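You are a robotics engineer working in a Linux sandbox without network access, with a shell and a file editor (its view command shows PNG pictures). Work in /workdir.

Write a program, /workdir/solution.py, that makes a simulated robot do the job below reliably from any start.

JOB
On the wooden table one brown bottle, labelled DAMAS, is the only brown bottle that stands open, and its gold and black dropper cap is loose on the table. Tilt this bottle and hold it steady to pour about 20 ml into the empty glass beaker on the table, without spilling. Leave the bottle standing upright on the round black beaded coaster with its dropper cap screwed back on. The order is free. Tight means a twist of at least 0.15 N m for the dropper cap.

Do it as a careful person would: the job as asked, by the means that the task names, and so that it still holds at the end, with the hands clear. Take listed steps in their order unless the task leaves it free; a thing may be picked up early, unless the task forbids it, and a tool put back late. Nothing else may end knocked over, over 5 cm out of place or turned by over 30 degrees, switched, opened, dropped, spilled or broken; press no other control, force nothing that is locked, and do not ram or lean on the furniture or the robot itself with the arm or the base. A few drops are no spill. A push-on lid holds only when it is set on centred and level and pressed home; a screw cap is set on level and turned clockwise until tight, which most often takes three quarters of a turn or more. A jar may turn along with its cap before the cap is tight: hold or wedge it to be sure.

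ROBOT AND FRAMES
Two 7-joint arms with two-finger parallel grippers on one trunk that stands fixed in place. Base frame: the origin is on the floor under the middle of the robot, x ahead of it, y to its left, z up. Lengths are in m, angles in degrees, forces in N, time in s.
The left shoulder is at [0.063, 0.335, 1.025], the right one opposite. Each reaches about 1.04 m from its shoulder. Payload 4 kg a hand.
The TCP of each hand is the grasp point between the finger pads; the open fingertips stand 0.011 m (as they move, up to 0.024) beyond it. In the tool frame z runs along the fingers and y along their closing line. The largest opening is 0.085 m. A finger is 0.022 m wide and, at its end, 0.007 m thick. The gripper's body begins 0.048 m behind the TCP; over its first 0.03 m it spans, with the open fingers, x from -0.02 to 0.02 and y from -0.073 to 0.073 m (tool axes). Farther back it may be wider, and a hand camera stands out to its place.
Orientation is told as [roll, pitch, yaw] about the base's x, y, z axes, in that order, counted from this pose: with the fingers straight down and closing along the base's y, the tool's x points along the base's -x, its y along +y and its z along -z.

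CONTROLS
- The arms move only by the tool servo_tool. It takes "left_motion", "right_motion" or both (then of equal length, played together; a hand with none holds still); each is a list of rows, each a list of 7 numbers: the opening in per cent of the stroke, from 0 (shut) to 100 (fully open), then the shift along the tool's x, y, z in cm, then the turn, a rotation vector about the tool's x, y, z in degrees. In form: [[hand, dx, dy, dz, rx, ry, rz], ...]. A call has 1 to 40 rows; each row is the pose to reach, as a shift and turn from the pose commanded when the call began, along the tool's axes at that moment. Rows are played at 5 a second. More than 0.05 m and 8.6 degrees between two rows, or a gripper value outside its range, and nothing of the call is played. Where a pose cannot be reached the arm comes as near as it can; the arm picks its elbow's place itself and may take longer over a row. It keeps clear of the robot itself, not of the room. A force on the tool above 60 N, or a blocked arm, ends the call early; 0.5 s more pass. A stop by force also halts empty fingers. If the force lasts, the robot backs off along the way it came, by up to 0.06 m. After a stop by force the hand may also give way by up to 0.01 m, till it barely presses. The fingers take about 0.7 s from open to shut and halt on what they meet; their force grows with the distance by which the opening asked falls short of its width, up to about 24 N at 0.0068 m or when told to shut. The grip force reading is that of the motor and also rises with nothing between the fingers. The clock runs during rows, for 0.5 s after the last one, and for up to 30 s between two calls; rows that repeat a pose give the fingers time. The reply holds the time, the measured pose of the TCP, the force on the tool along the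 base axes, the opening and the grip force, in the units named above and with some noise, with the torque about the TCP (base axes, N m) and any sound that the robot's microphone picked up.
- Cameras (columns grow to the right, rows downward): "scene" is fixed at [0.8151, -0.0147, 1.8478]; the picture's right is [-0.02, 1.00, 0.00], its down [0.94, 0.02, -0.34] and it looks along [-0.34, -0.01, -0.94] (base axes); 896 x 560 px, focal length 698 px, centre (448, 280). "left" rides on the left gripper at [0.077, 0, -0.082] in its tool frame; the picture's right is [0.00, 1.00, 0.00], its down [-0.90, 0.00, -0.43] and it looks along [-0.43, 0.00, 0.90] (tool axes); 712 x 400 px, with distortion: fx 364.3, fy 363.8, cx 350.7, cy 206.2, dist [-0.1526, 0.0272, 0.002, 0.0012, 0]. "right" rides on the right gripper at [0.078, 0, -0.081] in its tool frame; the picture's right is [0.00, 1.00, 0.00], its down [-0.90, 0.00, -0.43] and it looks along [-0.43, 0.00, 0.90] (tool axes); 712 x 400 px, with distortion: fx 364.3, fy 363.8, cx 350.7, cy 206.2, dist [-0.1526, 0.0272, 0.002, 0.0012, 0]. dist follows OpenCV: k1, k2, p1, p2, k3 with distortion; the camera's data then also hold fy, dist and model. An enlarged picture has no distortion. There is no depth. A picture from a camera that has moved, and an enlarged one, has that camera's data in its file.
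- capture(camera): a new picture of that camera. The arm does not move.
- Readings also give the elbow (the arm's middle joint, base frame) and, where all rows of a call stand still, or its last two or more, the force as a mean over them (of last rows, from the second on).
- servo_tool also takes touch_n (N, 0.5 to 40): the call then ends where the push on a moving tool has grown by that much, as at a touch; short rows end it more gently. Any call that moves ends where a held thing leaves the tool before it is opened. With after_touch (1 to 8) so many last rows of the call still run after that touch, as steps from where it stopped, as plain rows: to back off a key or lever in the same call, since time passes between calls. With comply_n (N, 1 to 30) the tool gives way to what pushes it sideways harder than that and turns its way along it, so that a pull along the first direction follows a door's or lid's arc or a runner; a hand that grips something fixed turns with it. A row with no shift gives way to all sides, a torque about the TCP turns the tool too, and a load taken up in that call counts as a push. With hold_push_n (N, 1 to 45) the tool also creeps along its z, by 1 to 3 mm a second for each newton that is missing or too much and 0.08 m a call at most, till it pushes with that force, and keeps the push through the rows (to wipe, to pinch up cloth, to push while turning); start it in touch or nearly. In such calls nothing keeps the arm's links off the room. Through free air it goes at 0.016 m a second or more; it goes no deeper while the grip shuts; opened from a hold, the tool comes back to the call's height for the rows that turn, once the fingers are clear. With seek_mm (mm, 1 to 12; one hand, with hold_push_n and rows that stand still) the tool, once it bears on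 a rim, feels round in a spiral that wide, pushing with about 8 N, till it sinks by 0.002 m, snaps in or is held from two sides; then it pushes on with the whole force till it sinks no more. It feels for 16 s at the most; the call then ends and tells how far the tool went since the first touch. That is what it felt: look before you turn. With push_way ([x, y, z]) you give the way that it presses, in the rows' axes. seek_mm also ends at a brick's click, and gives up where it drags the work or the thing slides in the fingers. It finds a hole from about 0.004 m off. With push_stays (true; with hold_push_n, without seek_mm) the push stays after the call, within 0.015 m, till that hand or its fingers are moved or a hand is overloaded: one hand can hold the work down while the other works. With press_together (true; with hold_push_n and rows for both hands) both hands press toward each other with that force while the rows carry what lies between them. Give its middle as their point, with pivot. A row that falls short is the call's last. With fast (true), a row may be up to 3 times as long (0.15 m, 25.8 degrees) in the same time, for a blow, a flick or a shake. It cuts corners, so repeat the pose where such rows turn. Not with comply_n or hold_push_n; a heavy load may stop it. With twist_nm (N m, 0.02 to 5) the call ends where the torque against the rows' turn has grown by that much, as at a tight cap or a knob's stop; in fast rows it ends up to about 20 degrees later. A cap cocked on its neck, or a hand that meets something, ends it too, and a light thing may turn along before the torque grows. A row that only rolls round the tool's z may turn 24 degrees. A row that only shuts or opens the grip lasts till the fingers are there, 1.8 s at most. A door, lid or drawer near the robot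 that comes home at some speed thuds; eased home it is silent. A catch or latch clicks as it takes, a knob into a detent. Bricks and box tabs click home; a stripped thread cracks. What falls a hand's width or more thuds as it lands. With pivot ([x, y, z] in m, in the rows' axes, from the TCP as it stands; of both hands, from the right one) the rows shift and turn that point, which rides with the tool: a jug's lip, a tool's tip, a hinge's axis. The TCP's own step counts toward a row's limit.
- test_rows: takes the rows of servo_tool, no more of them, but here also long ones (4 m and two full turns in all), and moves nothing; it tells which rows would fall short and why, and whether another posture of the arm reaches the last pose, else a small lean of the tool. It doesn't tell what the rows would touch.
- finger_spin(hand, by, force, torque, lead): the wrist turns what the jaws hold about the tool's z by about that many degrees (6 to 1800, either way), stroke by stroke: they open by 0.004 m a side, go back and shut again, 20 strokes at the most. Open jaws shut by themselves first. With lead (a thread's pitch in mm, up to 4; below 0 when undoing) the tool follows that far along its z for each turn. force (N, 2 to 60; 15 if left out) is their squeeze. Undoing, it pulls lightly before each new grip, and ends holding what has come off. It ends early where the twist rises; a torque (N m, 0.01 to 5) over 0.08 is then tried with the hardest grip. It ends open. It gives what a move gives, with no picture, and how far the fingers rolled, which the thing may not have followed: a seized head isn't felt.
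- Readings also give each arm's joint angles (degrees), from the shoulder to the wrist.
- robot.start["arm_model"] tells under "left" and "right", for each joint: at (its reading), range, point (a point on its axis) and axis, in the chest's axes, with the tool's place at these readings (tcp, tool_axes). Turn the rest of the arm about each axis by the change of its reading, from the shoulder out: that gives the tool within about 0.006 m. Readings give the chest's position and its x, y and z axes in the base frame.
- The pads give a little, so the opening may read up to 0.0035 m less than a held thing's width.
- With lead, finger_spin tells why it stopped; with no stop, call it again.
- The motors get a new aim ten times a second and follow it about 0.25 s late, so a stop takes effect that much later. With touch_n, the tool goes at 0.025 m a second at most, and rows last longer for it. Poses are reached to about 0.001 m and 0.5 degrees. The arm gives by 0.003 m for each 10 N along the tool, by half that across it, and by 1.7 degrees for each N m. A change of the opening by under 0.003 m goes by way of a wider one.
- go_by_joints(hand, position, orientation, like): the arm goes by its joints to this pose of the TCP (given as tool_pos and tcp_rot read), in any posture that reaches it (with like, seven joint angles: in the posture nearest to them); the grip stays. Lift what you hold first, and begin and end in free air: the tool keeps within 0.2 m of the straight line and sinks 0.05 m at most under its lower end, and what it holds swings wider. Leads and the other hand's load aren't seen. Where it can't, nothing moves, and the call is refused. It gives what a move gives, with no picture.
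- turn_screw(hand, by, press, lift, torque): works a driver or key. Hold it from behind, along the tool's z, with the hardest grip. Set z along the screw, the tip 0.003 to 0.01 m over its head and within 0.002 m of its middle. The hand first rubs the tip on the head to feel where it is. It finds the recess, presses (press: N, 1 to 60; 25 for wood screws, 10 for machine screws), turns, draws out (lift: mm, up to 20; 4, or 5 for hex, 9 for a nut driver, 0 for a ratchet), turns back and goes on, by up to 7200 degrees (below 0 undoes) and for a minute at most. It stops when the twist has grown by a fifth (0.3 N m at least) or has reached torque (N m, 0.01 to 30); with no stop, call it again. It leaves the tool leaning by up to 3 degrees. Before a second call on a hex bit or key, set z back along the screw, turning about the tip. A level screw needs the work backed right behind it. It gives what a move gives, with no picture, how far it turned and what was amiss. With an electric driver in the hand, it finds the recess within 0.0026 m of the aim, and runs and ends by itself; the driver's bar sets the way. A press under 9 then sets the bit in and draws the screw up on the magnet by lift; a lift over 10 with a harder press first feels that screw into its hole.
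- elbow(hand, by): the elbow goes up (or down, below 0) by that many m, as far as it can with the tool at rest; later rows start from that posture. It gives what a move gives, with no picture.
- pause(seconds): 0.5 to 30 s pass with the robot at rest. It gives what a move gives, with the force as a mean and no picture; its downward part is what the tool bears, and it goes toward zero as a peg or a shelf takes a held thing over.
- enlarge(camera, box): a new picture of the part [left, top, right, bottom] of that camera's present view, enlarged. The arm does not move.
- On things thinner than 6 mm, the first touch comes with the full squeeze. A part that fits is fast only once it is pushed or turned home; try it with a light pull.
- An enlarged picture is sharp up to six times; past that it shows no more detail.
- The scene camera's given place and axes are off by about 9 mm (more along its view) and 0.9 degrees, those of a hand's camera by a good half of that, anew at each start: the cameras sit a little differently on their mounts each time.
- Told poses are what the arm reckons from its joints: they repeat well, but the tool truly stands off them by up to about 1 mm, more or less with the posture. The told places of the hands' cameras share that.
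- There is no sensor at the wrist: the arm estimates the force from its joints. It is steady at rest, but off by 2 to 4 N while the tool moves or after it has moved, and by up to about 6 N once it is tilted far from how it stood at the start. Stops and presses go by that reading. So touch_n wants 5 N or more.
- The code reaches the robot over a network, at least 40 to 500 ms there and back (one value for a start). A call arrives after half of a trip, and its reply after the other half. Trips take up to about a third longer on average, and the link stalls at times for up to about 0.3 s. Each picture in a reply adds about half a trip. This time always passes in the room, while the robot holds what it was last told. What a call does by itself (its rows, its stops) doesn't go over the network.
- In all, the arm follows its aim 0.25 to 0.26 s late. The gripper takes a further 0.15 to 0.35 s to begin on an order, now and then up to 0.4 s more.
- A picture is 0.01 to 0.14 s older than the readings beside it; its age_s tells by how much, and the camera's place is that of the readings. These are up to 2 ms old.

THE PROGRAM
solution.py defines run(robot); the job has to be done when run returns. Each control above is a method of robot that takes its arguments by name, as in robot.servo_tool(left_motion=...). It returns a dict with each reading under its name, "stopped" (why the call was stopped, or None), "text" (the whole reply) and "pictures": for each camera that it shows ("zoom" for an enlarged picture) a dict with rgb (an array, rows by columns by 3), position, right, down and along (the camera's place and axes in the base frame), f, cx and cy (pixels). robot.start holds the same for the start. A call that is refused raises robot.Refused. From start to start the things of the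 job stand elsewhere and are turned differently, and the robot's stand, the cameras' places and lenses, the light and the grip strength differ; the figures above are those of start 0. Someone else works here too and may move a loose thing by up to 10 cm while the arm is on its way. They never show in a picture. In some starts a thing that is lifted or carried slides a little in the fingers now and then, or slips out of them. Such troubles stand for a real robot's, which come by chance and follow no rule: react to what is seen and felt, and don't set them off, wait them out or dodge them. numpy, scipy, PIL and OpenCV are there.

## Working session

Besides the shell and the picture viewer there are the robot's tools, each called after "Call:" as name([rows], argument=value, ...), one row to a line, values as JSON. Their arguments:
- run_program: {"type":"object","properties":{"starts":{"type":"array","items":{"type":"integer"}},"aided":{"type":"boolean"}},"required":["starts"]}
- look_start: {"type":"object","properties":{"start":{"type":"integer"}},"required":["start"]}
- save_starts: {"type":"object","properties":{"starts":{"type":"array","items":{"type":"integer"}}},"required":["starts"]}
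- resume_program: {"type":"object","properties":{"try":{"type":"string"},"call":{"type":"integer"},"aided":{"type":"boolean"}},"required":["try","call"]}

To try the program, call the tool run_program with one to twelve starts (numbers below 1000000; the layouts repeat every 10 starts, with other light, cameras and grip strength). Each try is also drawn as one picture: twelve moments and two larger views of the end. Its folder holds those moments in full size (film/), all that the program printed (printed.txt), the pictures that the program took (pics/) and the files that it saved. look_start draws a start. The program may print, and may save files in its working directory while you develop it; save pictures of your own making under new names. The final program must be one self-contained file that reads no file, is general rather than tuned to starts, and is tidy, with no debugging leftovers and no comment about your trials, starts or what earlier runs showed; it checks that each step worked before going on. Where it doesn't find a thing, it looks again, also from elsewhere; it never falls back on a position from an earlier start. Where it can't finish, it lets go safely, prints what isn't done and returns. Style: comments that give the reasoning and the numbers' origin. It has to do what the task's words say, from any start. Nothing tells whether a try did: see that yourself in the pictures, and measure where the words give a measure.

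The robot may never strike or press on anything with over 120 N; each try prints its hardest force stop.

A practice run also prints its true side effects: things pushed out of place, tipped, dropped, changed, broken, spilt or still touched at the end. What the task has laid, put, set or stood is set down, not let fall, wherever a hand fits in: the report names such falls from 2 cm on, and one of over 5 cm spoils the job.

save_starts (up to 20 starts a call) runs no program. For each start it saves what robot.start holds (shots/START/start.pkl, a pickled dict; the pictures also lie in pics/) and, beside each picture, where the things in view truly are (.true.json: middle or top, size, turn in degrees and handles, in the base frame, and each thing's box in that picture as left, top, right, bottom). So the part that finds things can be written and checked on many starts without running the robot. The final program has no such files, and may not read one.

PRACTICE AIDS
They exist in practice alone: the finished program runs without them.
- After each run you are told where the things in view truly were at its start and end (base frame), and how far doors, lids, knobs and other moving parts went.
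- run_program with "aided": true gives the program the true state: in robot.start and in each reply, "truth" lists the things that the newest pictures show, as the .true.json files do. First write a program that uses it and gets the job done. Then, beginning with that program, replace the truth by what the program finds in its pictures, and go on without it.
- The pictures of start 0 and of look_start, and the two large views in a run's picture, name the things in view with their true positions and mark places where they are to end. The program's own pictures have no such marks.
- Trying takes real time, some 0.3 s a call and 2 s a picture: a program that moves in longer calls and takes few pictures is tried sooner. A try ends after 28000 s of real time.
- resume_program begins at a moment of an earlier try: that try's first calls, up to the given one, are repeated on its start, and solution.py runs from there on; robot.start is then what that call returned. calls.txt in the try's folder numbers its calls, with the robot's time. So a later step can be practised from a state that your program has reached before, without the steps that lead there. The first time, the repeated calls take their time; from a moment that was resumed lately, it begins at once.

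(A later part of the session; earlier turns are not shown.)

Call:
run_program(starts=[10,11,12,13,14,15], aided=true)

```text
start 10: the program ran to its end; ended at 249 s after 111 calls; force stops 0; side effects: none; picture: runs/012_start10/film.png
truly, at the start (base frame, m): dropper bottle middle [0.77, 0.05, 1.003], turned -90.0 degrees; glass beaker middle [0.679, -0.158, 0.977], turned -172.0 degrees; beaded black coaster middle [0.601, -0.026, 0.951], turned 81.0 degrees; dropper cap middle [0.676, 0.11, 0.955], turned -90.0 degrees
truly, at the end (base frame, m): dropper bottle middle [0.602, -0.026, 1.01], turned -64.0 degrees; glass beaker middle [0.679, -0.158, 0.977], turned -172.0 degrees; beaded black coaster middle [0.601, -0.026, 0.951], turned 81.0 degrees; dropper cap middle [0.602, -0.026, 1.031], turned 53.0 degrees; short plastic pipette middle [0.833, -0.244, 0.945], turned 16.0 degrees; long glass funnel middle [0.915, -0.151, 1.043], turned -90.0 degrees; short plastic pipette middle [0.876, -0.247, 0.945], turned 6.0 degrees; small glass funnel middle [0.925, -0.089, 0.985], turned -90.0 degrees
, 0.67], [0.4, 0.23, 0.69, 0.67]] at [0.524  0.2983 1.1888] lean 0.3/0 cpu 0.31
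  [70 129s] sight left bottle True err [ 3.4 -0.9 -0. ] sup [[0.51, 0.82, 0.42], [0.5, 0.82, 0.43], [0.5, 0.82, 0.43]] at [0.6024 0.2471 0.9395]  cpu 0.11
  [74 139s] check_load left cap True err [ 4.7 -1.7  0.5] sup [[0.56, 0.33, 0.82, 0.11], [0.56, 0.33, 0.82, 0.11], [0.4, 0.24, 0.42, 0.09]] at [0.6035 0.2462 1.0922] lean 2.3/1 cpu 0.33
  [76 139s] sight left bottle False err [ 3.4 -0.9 -0. ] sup [[0.28, 0.51, 0.11], [0.28, 0.51, 0.11], [0.3, 0.51, 0.11]] at [0.6024 0.2471 0.9395]  cpu 0.16
   ASSISTED
   stop 78 stopped in row 6 (left hand): the force on the tool changed by as much as was asked; the commanded pose now li
collar at 0.1397
  [80 148s] check_load left cap True err [ 2.8 -0.9  0.8] sup [[0.55, 0.26, 0.75, 0.73], [0.55, 0.26, 0.75, 0.73], [0.72, 0.21, 0.69, 0.72]] at [0.5245 0.3008 1.1876] lean 1.2/2 cpu 0.30
  [82 148s] sight left bottle True err [ 2.3 -0.1  0.5] sup [[0.49, 0.84, 0.42], [0.49, 0.84, 0.42], [0.49, 0.84, 0.42]] at [0.6013 0.2479 0.94  ]  cpu 0.11
  [86 157s] check_load left cap True err [ 3.4 -1.4  0.2] sup [[0.66, 0.3, 0.73, 0.12], [0.66, 0.3, 0.72, 0.12], [0.67, 0.27, 0.76, 0.12]] at [0.6013 0.2476 1.092 ] lean 0.1/1 cpu 0.32
  [88 157s] sight left bottle True err [ 2.1 -0.4  0.5] sup [[0.43, 0.59, 0.26], [0.46, 0.59, 0.25], [0.43, 0.59, 0.29]] at [0.6011 0.2476 0.94  ]  cpu 0.18
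   stop 91 stopped in row 13 (left hand): the force on the tool changed by as much as was asked; the commanded pose now l
collar at 0.1250
== screw_cap after call 92, t=166, wall=514
   stop 95 the twist at the wrist rose to the torque asked for
353.0 the twist at the wrist rose to the torque asked for
== shelve_bottle after call 97, t=226, wall=630
  [100 230s] note {'coaster': array([ 1. ,  1. , -1.6]), 'beaker': 'missing'}
  [102 233s] check_load right bottle True err [-2.2  0.2 -0.3] sup [[0.04, 0.69, 0.42], [0.07, 0.29, 0.27], [0.35, 0.05, 0.15]] at [0.5958 0.2482 0.9742] lean 0.0/0 cpu 0.47
  [104 237s] sight left coaster True err [-0.2 -0.2 -1.6] sup [[0.33], [0.33], [0.33]] at [ 0.6008 -0.0262  0.9389]  cpu 0.07
  [105 237s] check_load right bottle True err [-2.3  0.3 -0.7] sup [[0.03, 0.74, 0.45], [0.07, 0.35, 0.21], [0.12, 0.25, 0.18]] at [ 0.6027 -0.0249  0.9738] lean 0.1/0 cpu 0.55
   stop 107 stopped in row 8 (right hand): the force on the tool changed by as much as was asked; the commanded pose now l
== end after call 111, t=249, wall=677, began 18:46:56

start 11: the program ran to its end; ended at 229 s after 110 calls; force stops 0; side effects: none; picture: runs/012_start11/film.png
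truly, at the start (base frame, m): dropper bottle middle [0.667, 0.172, 1.003], turned -86.0 degrees; glass beaker middle [0.81, -0.1, 0.977], turned -90.0 degrees; beaded black coaster middle [0.602, -0.055, 0.951], turned 91.0 degrees; dropper cap middle [0.677, 0.11, 0.955], turned -90.0 degrees
truly, at the end (base frame, m): dropper bottle middle [0.601, -0.048, 1.01], turned -62.0 degrees; glass beaker middle [0.81, -0.1, 0.977], turned -90.0 degrees; beaded black coaster middle [0.602, -0.055, 0.951], turned 91.0 degrees; dropper cap middle [0.601, -0.048, 1.031], turned 46.0 degrees; short plastic pipette middle [0.833, -0.244, 0.945], turned 16.0 degrees; long glass funnel middle [0.915, -0.151, 1.043], turned -90.0 degrees; short plastic pipette middle [0.876, -0.247, 0.945], turned 6.0 degrees; small glass funnel middle [0.925, -0.089, 0.985], turned -90.0 degrees
, 0.35, 0.72], [0.75, 0.71, 0.36, 0.72]] at [0.6398 0.1117 0.9552]  cpu 0.53
  [62 106s] sight left cap True err [-1.   1.3  0.2] sup [[0.78, 0.9, 0.35, 0.77], [0.78, 0.9, 0.35, 0.77], [0.26, 0.18, 0.27, 0.04]] at [0.6392 0.1113 0.9552]  cpu 0.69
  [73 127s] sight right bottle True err [ 1.4 -1.2  0.6] sup [[0.91, 0.72, 0.6], [0.91, 0.72, 0.6], [0.92, 0.72, 0.6]] at [0.5994 0.2508 0.9401]  cpu 0.10
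  [75 129s] sight right bottle True err [ 1.5 -1.   0.6] sup [[0.86, 0.63, 0.53], [0.86, 0.63, 0.53], [0.86, 0.63, 0.53]] at [0.5995 0.251  0.9401]  cpu 0.13
  [78 134s] check_load right bottle True err [ 0.6 -1.4 -0.4] sup [[0.75, 0.68, 0.35], [0.75, 0.68, 0.35], [0.75, 0.68, 0.37]] at [0.6006 0.2506 0.9401] lean 0.0/0 cpu 0.40
  [79 134s] check_load left cap True err [ 1.6 -1.   0.9] sup [[0.36, 0.18, 0.65, 0.75], [0.36, 0.18, 0.65, 0.75], [0.59, 0.38, 0.78, 0.69]] at [0.5271 0.3025 1.1877] lean 1.2/0 cpu 0.31
  [81 134s] sight left bottle True err [ 0.5 -0.5 -0.4] sup [[0.53, 0.79, 0.52], [0.52, 0.78, 0.52], [0.53, 0.79, 0.52]] at [0.6005 0.2515 0.9401]  cpu 0.11
  [85 142s] check_load left cap True err [ 2.6 -2.1  0.9] sup [[0.69, 0.47, 0.85, 0.19], [0.5, 0.35, 0.54, 0.21], [0.66, 0.5, 0.77, 0.19]] at [0.6011 0.2515 1.0927] lean 1.2/1 cpu 0.33
  [87 142s] sight left bottle True err [ 1.7 -0.1 -0.4] sup [[0.31, 0.54, 0.42], [0.31, 0.54, 0.4], [0.31, 0.54, 0.42]] at [0.6007 0.2519 0.9401]  cpu 0.18
   stop 90 stopped in row 12 (left hand): the force on the tool changed by as much as was asked; the commanded pose now l
collar at 0.1244
== screw_cap after call 91, t=149, wall=436
   stop 94 the twist at the wrist rose to the torque asked for
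352.0 the twist at the wrist rose to the torque asked for
== shelve_bottle after call 96, t=208, wall=635
  [99 212s] note {'coaster': array([-1. ,  6. ,  0.2]), 'beaker': 'missing'}
  [101 215s] check_load right bottle True err [ 0.9 -2.1  0.2] sup [[0.06, 0.72, 0.45], [0.06, 0.72, 0.45], [0.06, 0.72, 0.44]] at [0.5999 0.2509 0.9757] lean 0.0/0 cpu 0.52
  [103 219s] sight left coaster True err [-1.1  4.7  0.2] sup [[0.4], [0.4], [0.42]] at [ 0.6009 -0.0503  0.9407]  cpu 0.06
  [104 219s] check_load right bottle True err [ 1.  -1.8  0.8] sup [[0.03, 0.73, 0.35], [0.03, 0.74, 0.35], [0.03, 0.74, 0.35]] at [ 0.6007 -0.0489  0.9753] lean 0.2/0 cpu 0.44
   stop 106 stopped in row 8 (right hand): the force on the tool changed by as much as was asked; the commanded pose now l
== end after call 110, t=229, wall=708, began 18:46:58

start 12: the program ran to its end; ended at 204 s after 97 calls; force stops 0; side effects: none; picture: runs/012_start12/film.png
truly, at the start (base frame, m): dropper bottle middle [0.77, 0.1, 1.003], turned -90.0 degrees; glass beaker middle [0.81, -0.05, 0.977], turned -90.0 degrees; beaded black coaster middle [0.602, -0.007, 0.951], turned 6.0 degrees; dropper cap middle [0.677, 0.16, 0.955], turned -90.0 degrees
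truly, at the end (base frame, m): dropper bottle middle [0.602, -0.005, 1.01], turned -78.0 degrees; glass beaker middle [0.81, -0.05, 0.977], turned -90.0 degrees; beaded black coaster middle [0.602, -0.007, 0.951], turned 6.0 degrees; dropper cap middle [0.602, -0.005, 1.031], turned 42.0 degrees; short plastic pipette middle [0.833, -0.194, 0.945], turned 16.0 degrees; long glass funnel middle [0.915, -0.101, 1.043], turned -90.0 degrees; short plastic pipette middle [0.876, -0.197, 0.945], turned 6.0 degrees; small glass funnel middle [0.925, -0.039, 0.985], turned -90.0 degrees
22, 0.42], [0.06, 0.09, 0.23, 0.02]] at [0.6389 0.1627 0.9549]  cpu 0.44
  [50 86s] sight left cap True err [-1.4  2.5 -0.1] sup [[0.7, 0.76, 0.19, 0.41], [0.7, 0.76, 0.19, 0.41], [0.13, 0.17, 0.3, 0.03]] at [0.6388 0.1624 0.9549]  cpu 0.62
  [61 106s] sight right bottle True err [ 0.9 -0.7  1.1] sup [[0.92, 0.74, 0.52], [0.92, 0.74, 0.52], [0.92, 0.74, 0.52]] at [0.5979 0.2873 0.9406]  cpu 0.10
  [63 108s] sight right bottle True err [ 1.3 -0.4  1.1] sup [[0.88, 0.71, 0.57], [0.88, 0.71, 0.57], [0.88, 0.71, 0.57]] at [0.5983 0.2876 0.9406]  cpu 0.15
  [66 112s] check_load right bottle True err [ 1.1 -1.3  0.1] sup [[0.74, 0.64, 0.38], [0.74, 0.64, 0.38], [0.74, 0.65, 0.4]] at [0.6001 0.2867 0.9406] lean 0.0/0 cpu 0.40
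  [67 112s] check_load left cap True err [ 1.  -0.   0.3] sup [[0.31, 0.15, 0.58, 0.4], [0.33, 0.15, 0.58, 0.4], [0.55, 0.3, 0.68, 0.36]] at [0.5244 0.3375 1.1881] lean 1.2/0 cpu 0.34
  [69 112s] sight left bottle True err [ 2.  -0.9  0.1] sup [[0.52, 0.77, 0.34], [0.52, 0.77, 0.34], [0.52, 0.77, 0.36]] at [0.601  0.2871 0.9406]  cpu 0.12
  [73 120s] check_load left cap True err [ 2.2 -0.8  0.3] sup [[0.77, 0.38, 0.69, 0.1], [0.57, 0.35, 0.43, 0.1], [0.26, 0.45, 0.31, 0.04]] at [0.6027 0.2865 1.0931] lean 1.0/1 cpu 0.36
  [75 120s] sight left bottle True err [ 0.8 -0.2  0.1] sup [[0.67, 0.67, 0.16], [0.67, 0.68, 0.16], [0.67, 0.68, 0.16]] at [0.5998 0.2878 0.9406]  cpu 0.20
   stop 78 stopped in row 10 (left hand): the force on the tool changed by as much as was asked; the commanded pose now l
collar at 0.1248
== screw_cap after call 79, t=126, wall=374
   stop 82 the twist at the wrist rose to the torque asked for
364.0 the twist at the wrist rose to the torque asked for
== shelve_bottle after call 84, t=186, wall=542
  [86 189s] note {'coaster': array([-2. ,  9. , -0.1]), 'beaker': 'missing'}
  [88 191s] check_load right bottle True err [ 0.1 -1.   0.7] sup [[0.04, 0.69, 0.46], [0.02, 0.35, 0.19], [0.09, 0.46, 0.21]] at [0.5992 0.2858 0.9762] lean 0.2/0 cpu 0.46
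  [90 195s] sight left coaster True err [-2.   6.  -0.1] sup [[0.36], [0.32], [0.19]] at [ 0.6    -0.001   0.9404]  cpu 0.05
   ASSISTED
  [91 195s] check_load right bottle True err [ 1.1 -1.5  0.4] sup [[0.03, 0.76, 0.51], [0.04, 0.76, 0.51], [0.03, 0.76, 0.51]] at [0.6011 0.0024 0.9749] lean 0.2/0 cpu 0.41
   stop 93 stopped in row 7 (right hand): the force on the tool changed by as much as was asked; the commanded pose now l
== end after call 97, t=204, wall=596, began 18:46:56

start 13: the program ran to its end; ended at 254 s after 99 calls; force stops 0; side effects: none; picture: runs/012_start13/film.png
truly, at the start (base frame, m): dropper bottle middle [0.77, 0.05, 1.003], turned -90.0 degrees; glass beaker middle [0.81, -0.1, 0.977], turned -90.0 degrees; beaded black coaster middle [0.633, -0.05, 0.951], turned 84.0 degrees; dropper cap middle [0.677, 0.11, 0.955], turned -90.0 degrees
truly, at the end (base frame, m): dropper bottle middle [0.634, -0.051, 1.01], turned -74.0 degrees; glass beaker middle [0.81, -0.1, 0.977], turned -90.0 degrees; beaded black coaster middle [0.633, -0.05, 0.951], turned 84.0 degrees; dropper cap middle [0.634, -0.051, 1.031], turned 44.0 degrees; short plastic pipette middle [0.833, -0.244, 0.945], turned 16.0 degrees; long glass funnel middle [0.915, -0.151, 1.043], turned -90.0 degrees; short plastic pipette middle [0.876, -0.247, 0.945], turned 6.0 degrees; small glass funnel middle [0.925, -0.089, 0.985], turned -90.0 degrees; small glass funnel middle [0.856, 0.166, 0.985], turned -90.0 degrees
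8, 0.67, 0.42, 0.78], [0.13, 0.12, 0.14, 0.04]] at [0.6411 0.1077 0.954 ]  cpu 0.46
  [52 113s] sight left cap True err [ 0.1 -1.9 -1. ] sup [[0.79, 0.89, 0.35, 0.82], [0.79, 0.89, 0.35, 0.82], [0.17, 0.03, 0.25, 0.01]] at [0.6403 0.1081 0.954 ]  cpu 0.66
  [63 137s] sight right bottle True err [ 0.1 -2.4  0.4] sup [[0.58, 0.7, 0.58], [0.58, 0.7, 0.58], [0.58, 0.7, 0.58]] at [0.6001 0.2466 0.9399]  cpu 0.10
  [65 140s] sight right bottle True err [ 0.2 -1.7  0.4] sup [[0.6, 0.71, 0.45], [0.61, 0.71, 0.44], [0.61, 0.71, 0.44]] at [0.6002 0.2473 0.9399]  cpu 0.15
  [68 146s] check_load right bottle True err [ 0.4 -0.5 -1.2] sup [[0.03, 0.36, 0.26], [0.38, 0.56, 0.35], [0.22, 0.3, 0.22]] at [0.5994 0.2495 0.9393] lean 0.0/0 cpu 0.45
  [69 146s] check_load left cap True err [ 1.6 -0.7  0.5] sup [[0.54, 0.33, 0.87, 0.79], [0.54, 0.33, 0.87, 0.79], [0.12, 0.15, 0.31, 0.7]] at [0.5263 0.2984 1.1883] lean 0.5/0 cpu 0.33
  [71 146s] sight left bottle True err [ 1.5 -0.8 -0.6] sup [[0.72, 0.72, 0.47], [0.72, 0.72, 0.47], [0.72, 0.72, 0.47]] at [0.6005 0.2492 0.9399]  cpu 0.11
  [75 158s] check_load left cap True err [ 3.4 -1.9  1. ] sup [[0.62, 0.39, 0.86, 0.09], [0.46, 0.2, 0.49, 0.11], [0.48, 0.47, 0.71, 0.11]] at [0.6008 0.2486 1.0928] lean 1.3/1 cpu 0.32
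  [77 158s] sight left bottle True err [ 3.2 -1.1 -0.6] sup [[0.35, 0.54, 0.49], [0.35, 0.54, 0.48], [0.35, 0.54, 0.49]] at [0.6022 0.2489 0.9399]  cpu 0.18
   stop 80 stopped in row 12 (left hand): the force on the tool changed by as much as was asked; the commanded pose now l
collar at 0.1263
== screw_cap after call 81, t=168, wall=428
   stop 84 the twist at the wrist rose to the torque asked for
352.0 the twist at the wrist rose to the torque asked for
== shelve_bottle after call 86, t=229, wall=543
  [88 232s] note {'coaster': array([ 2., -1., -1.]), 'beaker': 'missing'}
  [90 235s] check_load right bottle True err [ 0.4 -0.1 -0.1] sup [[0.06, 0.7, 0.46], [0.06, 0.7, 0.46], [0.06, 0.68, 0.43]] at [0.5994 0.2489 0.9744] lean 0.0/0 cpu 0.46
  [92 241s] sight left coaster True err [ 0.1 -1.8 -1. ] sup [[0.33], [0.32], [0.33]] at [ 0.6331 -0.0518  0.9395]  cpu 0.07
  [93 241s] check_load right bottle True err [-0.2 -0.9 -0.4] sup [[0.06, 0.72, 0.39], [0.05, 0.39, 0.23], [0.15, 0.49, 0.29]] at [ 0.6344 -0.0512  0.9751] lean 0.4/0 cpu 0.51
   stop 95 stopped in row 8 (right hand): the force on the tool changed by as much as was asked; the commanded pose now l
== end after call 99, t=253, wall=589, began 18:48:27

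start 14: the program ran to its end; ended at 139 s after 86 calls; force stops 0; side effects: essence damas is still touched; picture: runs/012_start14/film.png
truly, at the start (base frame, m): dropper bottle middle [0.676, 0.074, 1.003], turned -27.0 degrees; glass beaker middle [0.86, -0.05, 0.977], turned -90.0 degrees; beaded black coaster middle [0.683, -0.062, 0.951], turned -72.0 degrees
truly, at the end (base frame, m): dropper bottle middle [0.643, 0.249, 1.004], turned -12.0 degrees; glass beaker middle [0.86, -0.05, 0.977], turned -90.0 degrees; beaded black coaster middle [0.683, -0.062, 0.951], turned -72.0 degrees; dropper cap middle [0.643, 0.249, 1.028], turned 57.0 degrees; short plastic pipette middle [0.85, 0.281, 0.945], turned 178.0 degrees; long plastic pipette middle [0.825, 0.346, 0.947], turned -177.0 degrees; small glass funnel middle [0.906, 0.216, 0.985], turned -90.0 degrees; long glass funnel middle [0.975, 0.213, 1.045], turned -90.0 degrees; small glass funnel middle [0.975, -0.039, 0.985], turned -90.0 degrees
e err [100.6 360.   -2. ] sup [[0.21, 0.35, 0.12, 0.01], [0.21, 0.35, 0.11, 0.01], [0.32, 0.0, 0.14, 0.03]] at [0.794 0.505 0.953]  cpu 0.55
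   ASSISTED
  [53 92s] sight left cap True err [-0.2 -0.3  0. ] sup [[0.76, 0.75, 0.14, 0.46], [0.76, 0.75, 0.14, 0.46], [0.76, 0.75, 0.14, 0.46]] at [0.69   0.1596 0.955 ]  cpu 0.53
  [55 95s] sight left cap True err [-0.7 -0.3  0. ] sup [[0.76, 0.65, 0.29, 0.54], [0.76, 0.65, 0.29, 0.54], [0.21, 0.0, 0.16, 0.06]] at [0.6895 0.1597 0.955 ]  cpu 0.75
  [66 114s] sight right bottle True err [-3.4  0.9 -0.5] sup [[0.72, 0.72, 0.6], [0.72, 0.72, 0.6], [0.72, 0.72, 0.6]] at [0.6396 0.2499 0.939 ]  cpu 0.11
  [68 116s] sight right bottle True err [-3.3  1.3 -0.5] sup [[0.69, 0.72, 0.61], [0.69, 0.73, 0.61], [0.69, 0.73, 0.61]] at [0.6397 0.2503 0.939 ]  cpu 0.16
  [71 121s] check_load right bottle True err [-2.9  2.2 -1.4] sup [[0.67, 0.66, 0.46], [0.67, 0.66, 0.46], [0.68, 0.66, 0.42]] at [0.6401 0.2512 0.9391] lean 0.0/0 cpu 0.46
  [72 121s] check_load left cap True err [ 1.7 -0.9  0.2] sup [[0.6, 0.33, 0.65, 0.6], [0.6, 0.33, 0.65, 0.6], [0.7, 0.35, 0.67, 0.57]] at [0.5675 0.3015 1.186 ] lean 0.8/0 cpu 0.33
  [74 121s] sight left bottle True err [ 2.2 -1.  -1.5] sup [[0.52, 0.73, 0.32], [0.53, 0.73, 0.32], [0.52, 0.73, 0.32]] at [0.6452 0.248  0.939 ]  cpu 0.11
  [78 129s] check_load left cap True err [ 3.  -1.3 -0.3] sup [[0.71, 0.42, 0.86, 0.16], [0.59, 0.48, 0.55, 0.18], [0.72, 0.41, 0.76, 0.14]] at [0.6465 0.247  1.0915] lean 1.0/1 cpu 0.32
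  [80 129s] sight left bottle True err [ 2.3 -1.2 -1.5] sup [[0.53, 0.47, 0.28], [0.52, 0.47, 0.26], [0.53, 0.47, 0.28]] at [0.6453 0.2478 0.939 ]  cpu 0.18
   stop 83 stopped in row 13 (left hand): the force on the tool changed by as much as was asked; the commanded pose now l
collar at 0.1260
== screw_cap after call 84, t=135, wall=412
Traceback (most recent call last):
  File "solution.py", line 1110, in run
    try: _plain_run(spy)
         ~~~~~~~~~~^^^^^
  File "solution.py", line 1028, in run
    step()
    ~~~~^^
  File "solution.py", line 1107, in g
    return m0(self,*a,**k)
  File "solution.py", line 989, in screw_cap
    left.go(collar + 0.004 * Z, pace=CAREFUL)
    ~~~~~~~^^^^^^^^^^^^^^^^^^^^^^^^^^^^^^^^^^
  File "solution.py", line 499, in go
    raise Unfinished(f"the {self.name} hand can't get to {stops[-1].at.round(3)} ({stopped})")
<run_path>.Unfinished: the left hand can't get to [0.645 0.248 1.081] (None)

== end after call 86, t=139, wall=422, began 18:46:57

start 15: the program ran to its end; ended at 237 s after 168 calls; force stops 0; side effects: essence damas is still touched; essence damas/cap is still touched; picture: runs/012_start15/film.png
truly, at the start (base frame, m): dropper bottle middle [0.638, 0.15, 1.003], turned -19.0 degrees; glass beaker middle [0.647, -0.253, 0.977], turned -175.0 degrees; beaded black coaster middle [0.682, -0.127, 0.951], turned -90.0 degrees; dropper cap middle [0.677, 0.06, 0.955], turned -90.0 degrees
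truly, at the end (base frame, m): dropper bottle middle [0.602, 0.251, 1.003], turned 36.0 degrees; glass beaker middle [0.647, -0.253, 0.977], turned -175.0 degrees; beaded black coaster middle [0.682, -0.127, 0.951], turned -90.0 degrees; dropper cap middle [0.527, 0.304, 1.152], turned 54.0 degrees; long plastic pipette middle [0.775, 0.246, 0.947], turned -177.0 degrees; short plastic pipette middle [0.8, 0.181, 0.945], turned 178.0 degrees; small glass funnel middle [0.856, 0.116, 0.985], turned -90.0 degrees; long glass funnel middle [0.925, 0.113, 1.045], turned -90.0 degrees
91, 0.11], [0.31, 0.18, 0.8, 0.14]] at [0.6034 0.2494 1.0913] lean 0.6/0 cpu 0.39
  [138 196s] sight left bottle True err [ 0.  -1.1  0. ] sup [[0.81, 0.5, 0.31], [0.82, 0.5, 0.31], [0.22, 0.25, 0.25]] at [0.602  0.2499 0.9395]  cpu 0.20
   stop 141 stopped in row 7 (left hand): the force on the tool changed by as much as was asked; the commanded pose now li
collar at 0.1371
  [143 204s] check_load left cap True err [ 0.9 -1.4 -1. ] sup [[0.44, 0.21, 0.85, 0.73], [0.44, 0.21, 0.87, 0.72], [0.44, 0.23, 0.8, 0.77]] at [0.5271 0.3032 1.1878] lean 0.6/1 cpu 0.32
  [145 204s] sight left bottle True err [-0.3 -1.2  0. ] sup [[0.53, 0.62, 0.47], [0.53, 0.62, 0.45], [0.53, 0.62, 0.47]] at [0.6017 0.2498 0.9395]  cpu 0.13
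  [149 212s] check_load left cap True err [ 3.4 -2.4 -0.6] sup [[0.44, 0.21, 0.9, 0.12], [0.44, 0.19, 0.92, 0.13], [0.7, 0.26, 0.65, 0.13]] at [0.604  0.2489 1.0912] lean 0.9/0 cpu 0.32
  [151 212s] sight left bottle True err [-0.  -0.6  0. ] sup [[0.82, 0.49, 0.34], [0.82, 0.49, 0.34], [0.82, 0.49, 0.34]] at [0.602  0.2504 0.9395]  cpu 0.18
   stop 154 stopped in row 7 (left hand): the force on the tool changed by as much as was asked; the commanded pose now li
collar at 0.1373
  [156 221s] check_load left cap True err [ 1.2 -1.8 -0.3] sup [[0.47, 0.17, 0.88, 0.66], [0.47, 0.17, 0.88, 0.66], [0.5, 0.24, 0.74, 0.73]] at [0.5268 0.3029 1.1874] lean 1.1/1 cpu 0.37
  [158 221s] sight left bottle True err [ 0.  -1.4  0. ] sup [[0.48, 0.62, 0.43], [0.48, 0.62, 0.43], [0.48, 0.62, 0.43]] at [0.602  0.2496 0.9395]  cpu 0.13
  [162 228s] check_load left cap True err [ 2.5 -2.8 -1. ] sup [[0.45, 0.21, 0.92, 0.19], [0.45, 0.21, 0.92, 0.19], [0.72, 0.21, 0.62, 0.18]] at [0.6033 0.2483 1.0918] lean 0.3/1 cpu 0.39
  [164 228s] sight left bottle True err [-0.1 -0.9  0. ] sup [[0.76, 0.5, 0.34], [0.76, 0.51, 0.34], [0.76, 0.5, 0.34]] at [0.6019 0.2501 0.9395]  cpu 0.21
   stop 167 stopped in row 7 (left hand): the force on the tool changed by as much as was asked; the commanded pose now li
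collar at 0.1371
Traceback (most recent call last):
  File "solution.py", line 1110, in run
    try: _plain_run(spy)
         ~~~~~~~~~~^^^^^
  File "solution.py", line 1028, in run
    step()
    ~~~~^^
  File "solution.py", line 1107, in g
    return m0(self,*a,**k)
  File "solution.py", line 983, in fit_cap
    raise Unfinished("the cap doesn't go onto the neck")
<run_path>.Unfinished: the cap doesn't go onto the neck

== end after call 168, t=237, wall=679, began 18:48:35
```

```bash
cd /workdir; ls; ls runs; cat dev/src/10_geom.py dev/src/20_shapes.py dev/src/30_view.py
```

```text
dev
pics
runs
shots
solution.py
start0
002_start0
003_start0
004_start0
005_start0
006_start0
007_start0
008_start0
009_start0
010_start0
011_start1
011_start5
012_start10
012_start11
012_start12
012_start13
012_start14
012_start15
import cv2
import numpy as np
from scipy.spatial.transform import Rotation

X, Y, Z = np.eye(3)


# ---------------------------------------------------------------- geometry

def turn(axis, degrees):
    """Matrix of a turn about a unit axis."""
    return Rotation.from_rotvec(np.radians(degrees) * np.asarray(axis, float)).as_matrix()


def bearing(heading):
    """Level unit vector, heading degrees to the left of straight ahead."""
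    return turn(Z, heading) @ X


def heading_of(vector):
    return np.degrees(np.arctan2(vector[1], vector[0]))


def attitude(heading, pitch, roll=0.0):
    """Tool axes with the fingers along heading and pitch degrees below level.

    Roll 0 has the hand's camera on top and roll +-180 underneath.
    """
    level = np.column_stack([Z, -Y, X])
    return turn(Z, heading) @ turn(Y, pitch) @ level @ turn(Z, roll)


def angle_between(a, b):
    return np.degrees(np.arccos(np.clip(a @ b / np.linalg.norm(a) / np.linalg.norm(b), -1, 1)))


def apart(a, b):
    """Distance as seen from above."""
    return float(np.hypot(a[0] - b[0], a[1] - b[1]))


class Pose:
    """A place and three axes (the columns of a matrix); a @ b chains two of them."""

    def __init__(self, at=(0, 0, 0), axes=None):
        self.at = np.array(at, float)
        self.axes = np.eye(3) if axes is None else axes

    def __matmul__(self, other):
        return Pose(self.carry(other.at), self.axes @ other.axes)

    def __add__(self, shift):
        return Pose(self.at + shift, self.axes)

    def carry(self, points):
        return np.asarray(points, float) @ self.axes.T + self.at

    def inverse(self):
        return Pose(-self.at @ self.axes, self.axes.T)

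    def backed(self, distance):
        """Drawn back along its own z."""
        return self + -distance * self.axes[:, 2]

    def turned(self, rotation, pivot):
        return Pose(pivot + rotation @ (self.at - pivot), rotation @ self.axes)

    def toward(self, other, part):
        swing = Rotation.from_matrix(other.axes @ self.axes.T).as_rotvec()
        return Pose(self.at + part * (other.at - self.at),
                    Rotation.from_rotvec(part * swing).as_matrix() @ self.axes)

    def degrees_to(self, other):
        return np.degrees(Rotation.from_matrix(other.axes @ self.axes.T).magnitude())


# ---------------------------------------------------------------- shapes

# A shape is a list of convex parts, each a cloud of points and a tint. The tint weighs the
# colour change from inside the part to outside it; with all zeros any change counts.
DARK = np.ones(3) / 3
ANY = np.zeros(3)
MILKY = -Z


def lathe(*profile):
    """Points on a body that is round about z, from (height, radius) pairs in mm."""
    angle = np.radians(np.arange(0, 360, 7.5))
    ring = np.column_stack([np.cos(angle), np.sin(angle), 0 * angle])
    return np.vstack([radius * ring + height * Z for height, radius in profile]) / 1000


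def pad_shape():
    """Both open fingers in the tool frame: the dark rubber and the pale edge of its backing."""
    angle = np.radians(np.arange(0, 91, 15))
    corner = np.column_stack([6 + 5 * np.cos(angle), 6 + 5 * np.sin(angle)])
    rim = np.vstack([[11, -26.3], corner])
    shape = []
    for side in (1, -1):
        for edge, faces, tint in ((np.vstack([rim, rim * [-1, 1]]), (42.55, 44.0), DARK),
                                  (rim[:5], (44.0, 49.05), ANY)):
            shape.append((np.array([[x, side * y, z] for x, z in edge for y in faces]) / 1000, tint))
    return shape


PADS = pad_shape()

# Sizes of the four things, measured in close-ups (m).
BOTTLE_RADIUS, BOTTLE_HEIGHT, NECK_RADIUS, SHOULDER_HEIGHT = 0.024, 0.127, 0.0093, 0.103
BEAKER_RADIUS, BEAKER_HEIGHT = 0.027, 0.073
COASTER_RADIUS, COASTER_HEIGHT, COASTER_FLOOR = 0.0625, 0.021, 0.010
COLLAR_RADIUS, TUBE_LENGTH = 0.0145, 0.101

# Standing things have their origin in the middle of the foot. The cap has it in the middle of
# the gold collar, with z toward the bulb.
NECK = (lathe((108.5, 9.25), (127, 9.25)), DARK)
SHOULDER = (lathe((99.7, 23.8), (102.7, 23.1), (104.7, 21), (106.7, 16), (108.5, 9.25)), DARK)
LABEL = (lathe((6.3, 23.8), (99.7, 23.8)), ANY)
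BULB = (lathe((12.5, 5.4), (23.3, 5.8), (25.4, 5.3), (27.2, 4.1), (28.4, 2.2), (28.8, 0.1)), DARK)
FLANGE = (lathe((9, 8.25), (12, 8.25)), DARK)
COLLAR = (lathe((-10.1, 14.55), (9.1, 14.55), (10.1, 13.5)), ANY)
TUBE = (lathe((-16, 3.3), (-87.5, 3.3), (-100.6, 1.1)), MILKY)
SHAPES = {
    "bottle": [NECK, SHOULDER, LABEL],
    "cap": [BULB, FLANGE, COLLAR, TUBE],
    "beaker": [(lathe((0, 22), (1, 24), (3, 25.2), (70, 25.2)), ANY), (lathe((72, 26)), ANY)],
    "coaster": [(lathe((0, 53), (3, 58), (10, 60.5), (17, 58), (20, 53)), DARK)],
}


# What the opening reads on each: the pads give a little on the bottle.
GRIP_WIDTH = {"bottle": 0.0455, "cap": 0.029}


# ---------------------------------------------------------------- pictures

class View:
    """A picture with its camera; fix carries the told camera to where it really is."""

    def __init__(self, picture, fix=Pose()):
        self.rgb = picture["rgb"].astype(np.float32)
        self.size = np.array(self.rgb.shape[1::-1])
        axes = np.column_stack([picture[name] for name in ("right", "down", "along")])
        self.camera = Pose(picture["position"], axes) @ fix
        self.focal = np.array([picture["f"], picture.get("fy") or picture["f"]])
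        self.centre = np.array([picture["cx"], picture["cy"]])
        self.dist = picture.get("dist")

    def rays(self, points):
        """Points as directions (x / z, y / z) in the camera's axes."""
        local = (np.asarray(points) - self.camera.at) @ self.camera.axes
        return local[..., :2] / np.maximum(local[..., 2:], 0.01)

    def pixels(self, points):
        ray = self.rays(points)
        if self.dist is not None:
            k1, k2, p1, p2, k3 = self.dist
            # The lens formula folds back far outside the picture, hence the clip.
            x, y = np.moveaxis(np.clip(ray, -1.6, 1.6), -1, 0)
            rr = x * x + y * y
            gain = 1 + rr * (k1 + rr * (k2 + rr * k3))
            ray = np.stack([x * gain + 2 * p1 * x * y + p2 * (rr + 2 * x * x),
                            y * gain + 2 * p2 * x * y + p1 * (rr + 2 * y * y)], -1)
        return self.centre + self.focal * ray

    def scale(self, point):
        """Pixels per metre at a point."""
        return self.focal[0] / max((point - self.camera.at) @ self.camera.axes[:, 2], 0.01)

    def shows(self, pixels, margin=3):
        return np.all((pixels > margin) & (pixels < self.size - margin), axis=-1)

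    def sample(self, pixels, blur=0.0):
        """Colours at a two-dimensional array of pixel places."""
        image = cv2.GaussianBlur(self.rgb, (0, 0), blur) if blur else self.rgb
        return cv2.remap(image, (pixels - 0.5).astype(np.float32), None, cv2.INTER_LINEAR,
                         borderMode=cv2.BORDER_REPLICATE)


class Outline:
    """Points along the edge of each convex part of a shape, as one view sees it at a pose."""

    def __init__(self, view, shape, pose, spacing=3.0):
        points, normals, tints, parts = [], [], [], []
        for number, (cloud, tint) in enumerate(shape):
            hull = cv2.convexHull(view.rays(pose.carry(cloud)).astype(np.float32),
                                  returnPoints=False)[:, 0]
            loop = cloud[np.append(hull, hull[0])]
            way = np.linalg.norm(np.diff(view.rays(pose.carry(loop)), axis=0), axis=1)
            way = np.append(0, np.cumsum(way)) * view.focal[0]
            stops = np.linspace(0, way[-1], int(np.clip(way[-1] / spacing, 24, 120)) * 4 + 1)
            dense = np.column_stack([np.interp(stops, way, column) for column in loop.T])
            seen = view.pixels(pose.carry(dense))
            along = seen[3::4] - seen[1::4]
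            along /= np.linalg.norm(along, axis=1, keepdims=True) + 1e-9
            points.append(dense[2::4])
            normals.append(np.column_stack([along[:, 1], -along[:, 0]]))
            tints.append(np.tile(tint, (len(along), 1)))
            parts.append(np.full(len(along), number))
        self.points, self.normals = np.vstack(points), np.vstack(normals)
        self.tints, self.parts = np.vstack(tints), np.concatenate(parts)

    def steps(self, outside, inside):
        """Contrast across the edge, relative to the brightness there, in each part's own sense."""
        change = (outside - inside) / ((outside + inside).mean(-1, keepdims=True) + 30)
        signed = (change * self.tints[:, None]).sum(-1)
        either = np.abs(change).mean(-1)
        return np.where(self.tints.any(axis=1)[:, None], signed, either)


def grid(reach, pitch, *axes):
    """All shifts up to reach along these axes, pitch apart."""
    ticks = np.arange(-round(reach / pitch), round(reach / pitch) + 1) * pitch
    return np.stack(np.meshgrid(*[ticks] * len(axes)), -1).reshape(-1, len(axes)) @ np.array(axes)


def middle_in_view(view, shape, pose):
    """The point to turn a shape about, so that a turn doesn't also shift what is seen of it."""
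    points = pose.carry(Outline(view, shape, pose, spacing=12.0).points)
    return np.average(points, axis=0, weights=view.shows(view.pixels(points)) + 1e-6)


def search(view, shape, pose, shifts, gap):
    """The shift of pose at which the outline has the most contrast; gap (pixels) is the leeway."""
    edge = Outline(view, shape, pose, spacing=6.0)
    pixels = view.pixels(pose.carry(edge.points)[:, None] + shifts)
    across = gap * edge.normals[:, None]
    steps = edge.steps(view.sample(pixels + across, gap / 2), view.sample(pixels - across, gap / 2))
    # The tanh keeps a few harsh edges from outvoting a whole faint outline.
    score = (np.tanh(steps / 0.2) * view.shows(pixels)).mean(axis=0)
    return pose + shifts[score.argmax()], score.max()


def refine(view, shape, pose, shifts=(), turns=(), reaches=(6, 4, 2.5, 2), faint=0.08):
    """Draws the outline onto the nearest edges by shifting and turning the pose along given axes.

    Returns the pose and, for each part, the share of its outline in view that lies on an edge.
    A step of less than faint hardly counts as an edge.
    """
    pivot = middle_in_view(view, shape, pose)

    def moved(amounts):
        spin = np.array(amounts[len(shifts):]) @ np.reshape(turns, (-1, 3))
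        return (pose.turned(Rotation.from_rotvec(spin).as_matrix(), pivot)
                + np.array(amounts[:len(shifts)]) @ np.reshape(shifts, (-1, 3)))

    for reach in reaches:
        edge = Outline(view, shape, pose)
        pixels = view.pixels(pose.carry(edge.points))
        ticks = np.arange(-reach - 1.5, reach + 1.6, 0.5)
        line = view.sample(pixels[:, None] + ticks[:, None] * edge.normals[:, None], 0.7)
        change = line[:, 4:] - line[:, :-4]
        level = line.mean(axis=1, keepdims=True)
        steps = edge.steps(level + change / 2, level - change / 2)
        row, peak = np.arange(len(steps)), steps[:, 1:-1].argmax(axis=1) + 1
        before, top, after = steps[row, peak - 1], steps[row, peak], steps[row, peak + 1]
        summit = (top >= before) & (top >= after) & view.shows(pixels)
        offset = ticks[2:-2][peak] + summit * 0.25 * (after - before) / np.maximum(
            2 * top - before - after, 1e-6)
        weight = summit * np.clip(top / faint, 0, 1) ** 2
        slopes = np.column_stack([
            ((view.pixels(moved(nudge).carry(edge.points)) - pixels) * edge.normals).sum(1) / 1e-4
            for nudge in 1e-4 * np.eye(len(shifts) + len(turns))])
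        # One pixel's worth of damping per 10 mm or 0.1 rad holds what the picture can't tell.
        damping = np.diag([1e4] * len(shifts) + [1e2] * len(turns))
        miss = offset
        for width in reach * np.array([2, 1, 0.5, 0.35, 0.25, 0.25]):
            trust = weight / (1 + (miss / width) ** 2) ** 2
            amounts = np.linalg.solve(slopes.T * trust @ slopes + damping, slopes.T * trust @ offset)
            miss = offset - slopes @ amounts
        pose = moved(amounts)
    # The shapes are true to about 0.4 mm, which in a close view is more than a pixel.
    hits = weight * (np.abs(miss) < max(1, 0.0004 * view.scale(pose.at)))
    shown = view.shows(pixels)
    return pose, np.bincount(edge.parts, hits) / np.maximum(np.bincount(edge.parts, shown), 12)


def fit(view, shape, guess, reach, shifts, hinge=Z, swing=0, loose=False):
    """Looks for a shape up to reach from guess along two axes and swing degrees about a hinge.

    The search goes from coarse to fine and ends with refine; loose frees the third shift there.
    """
    pivot = middle_in_view(view, shape, guess)
    scale, notch = view.scale(pivot), 4
    while True:
        pitch = max(reach / 12, 2 / scale)
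        angles = np.arange(-(swing // notch), swing // notch + 1) * notch
        guess, _ = max((search(view, shape, guess.turned(turn(hinge, angle), pivot),
                               grid(reach, pitch, *shifts), max(2, 0.8 * pitch * scale))
                        for angle in angles), key=lambda found: found[1])
        if pitch * scale < 4:
            return refine(view, shape, guess, (X, Y, Z) if loose else shifts, [hinge] if swing else [])
        pivot = middle_in_view(view, shape, guess)
        reach, swing, notch = 2 * pitch, min(swing, notch), notch / 2
```

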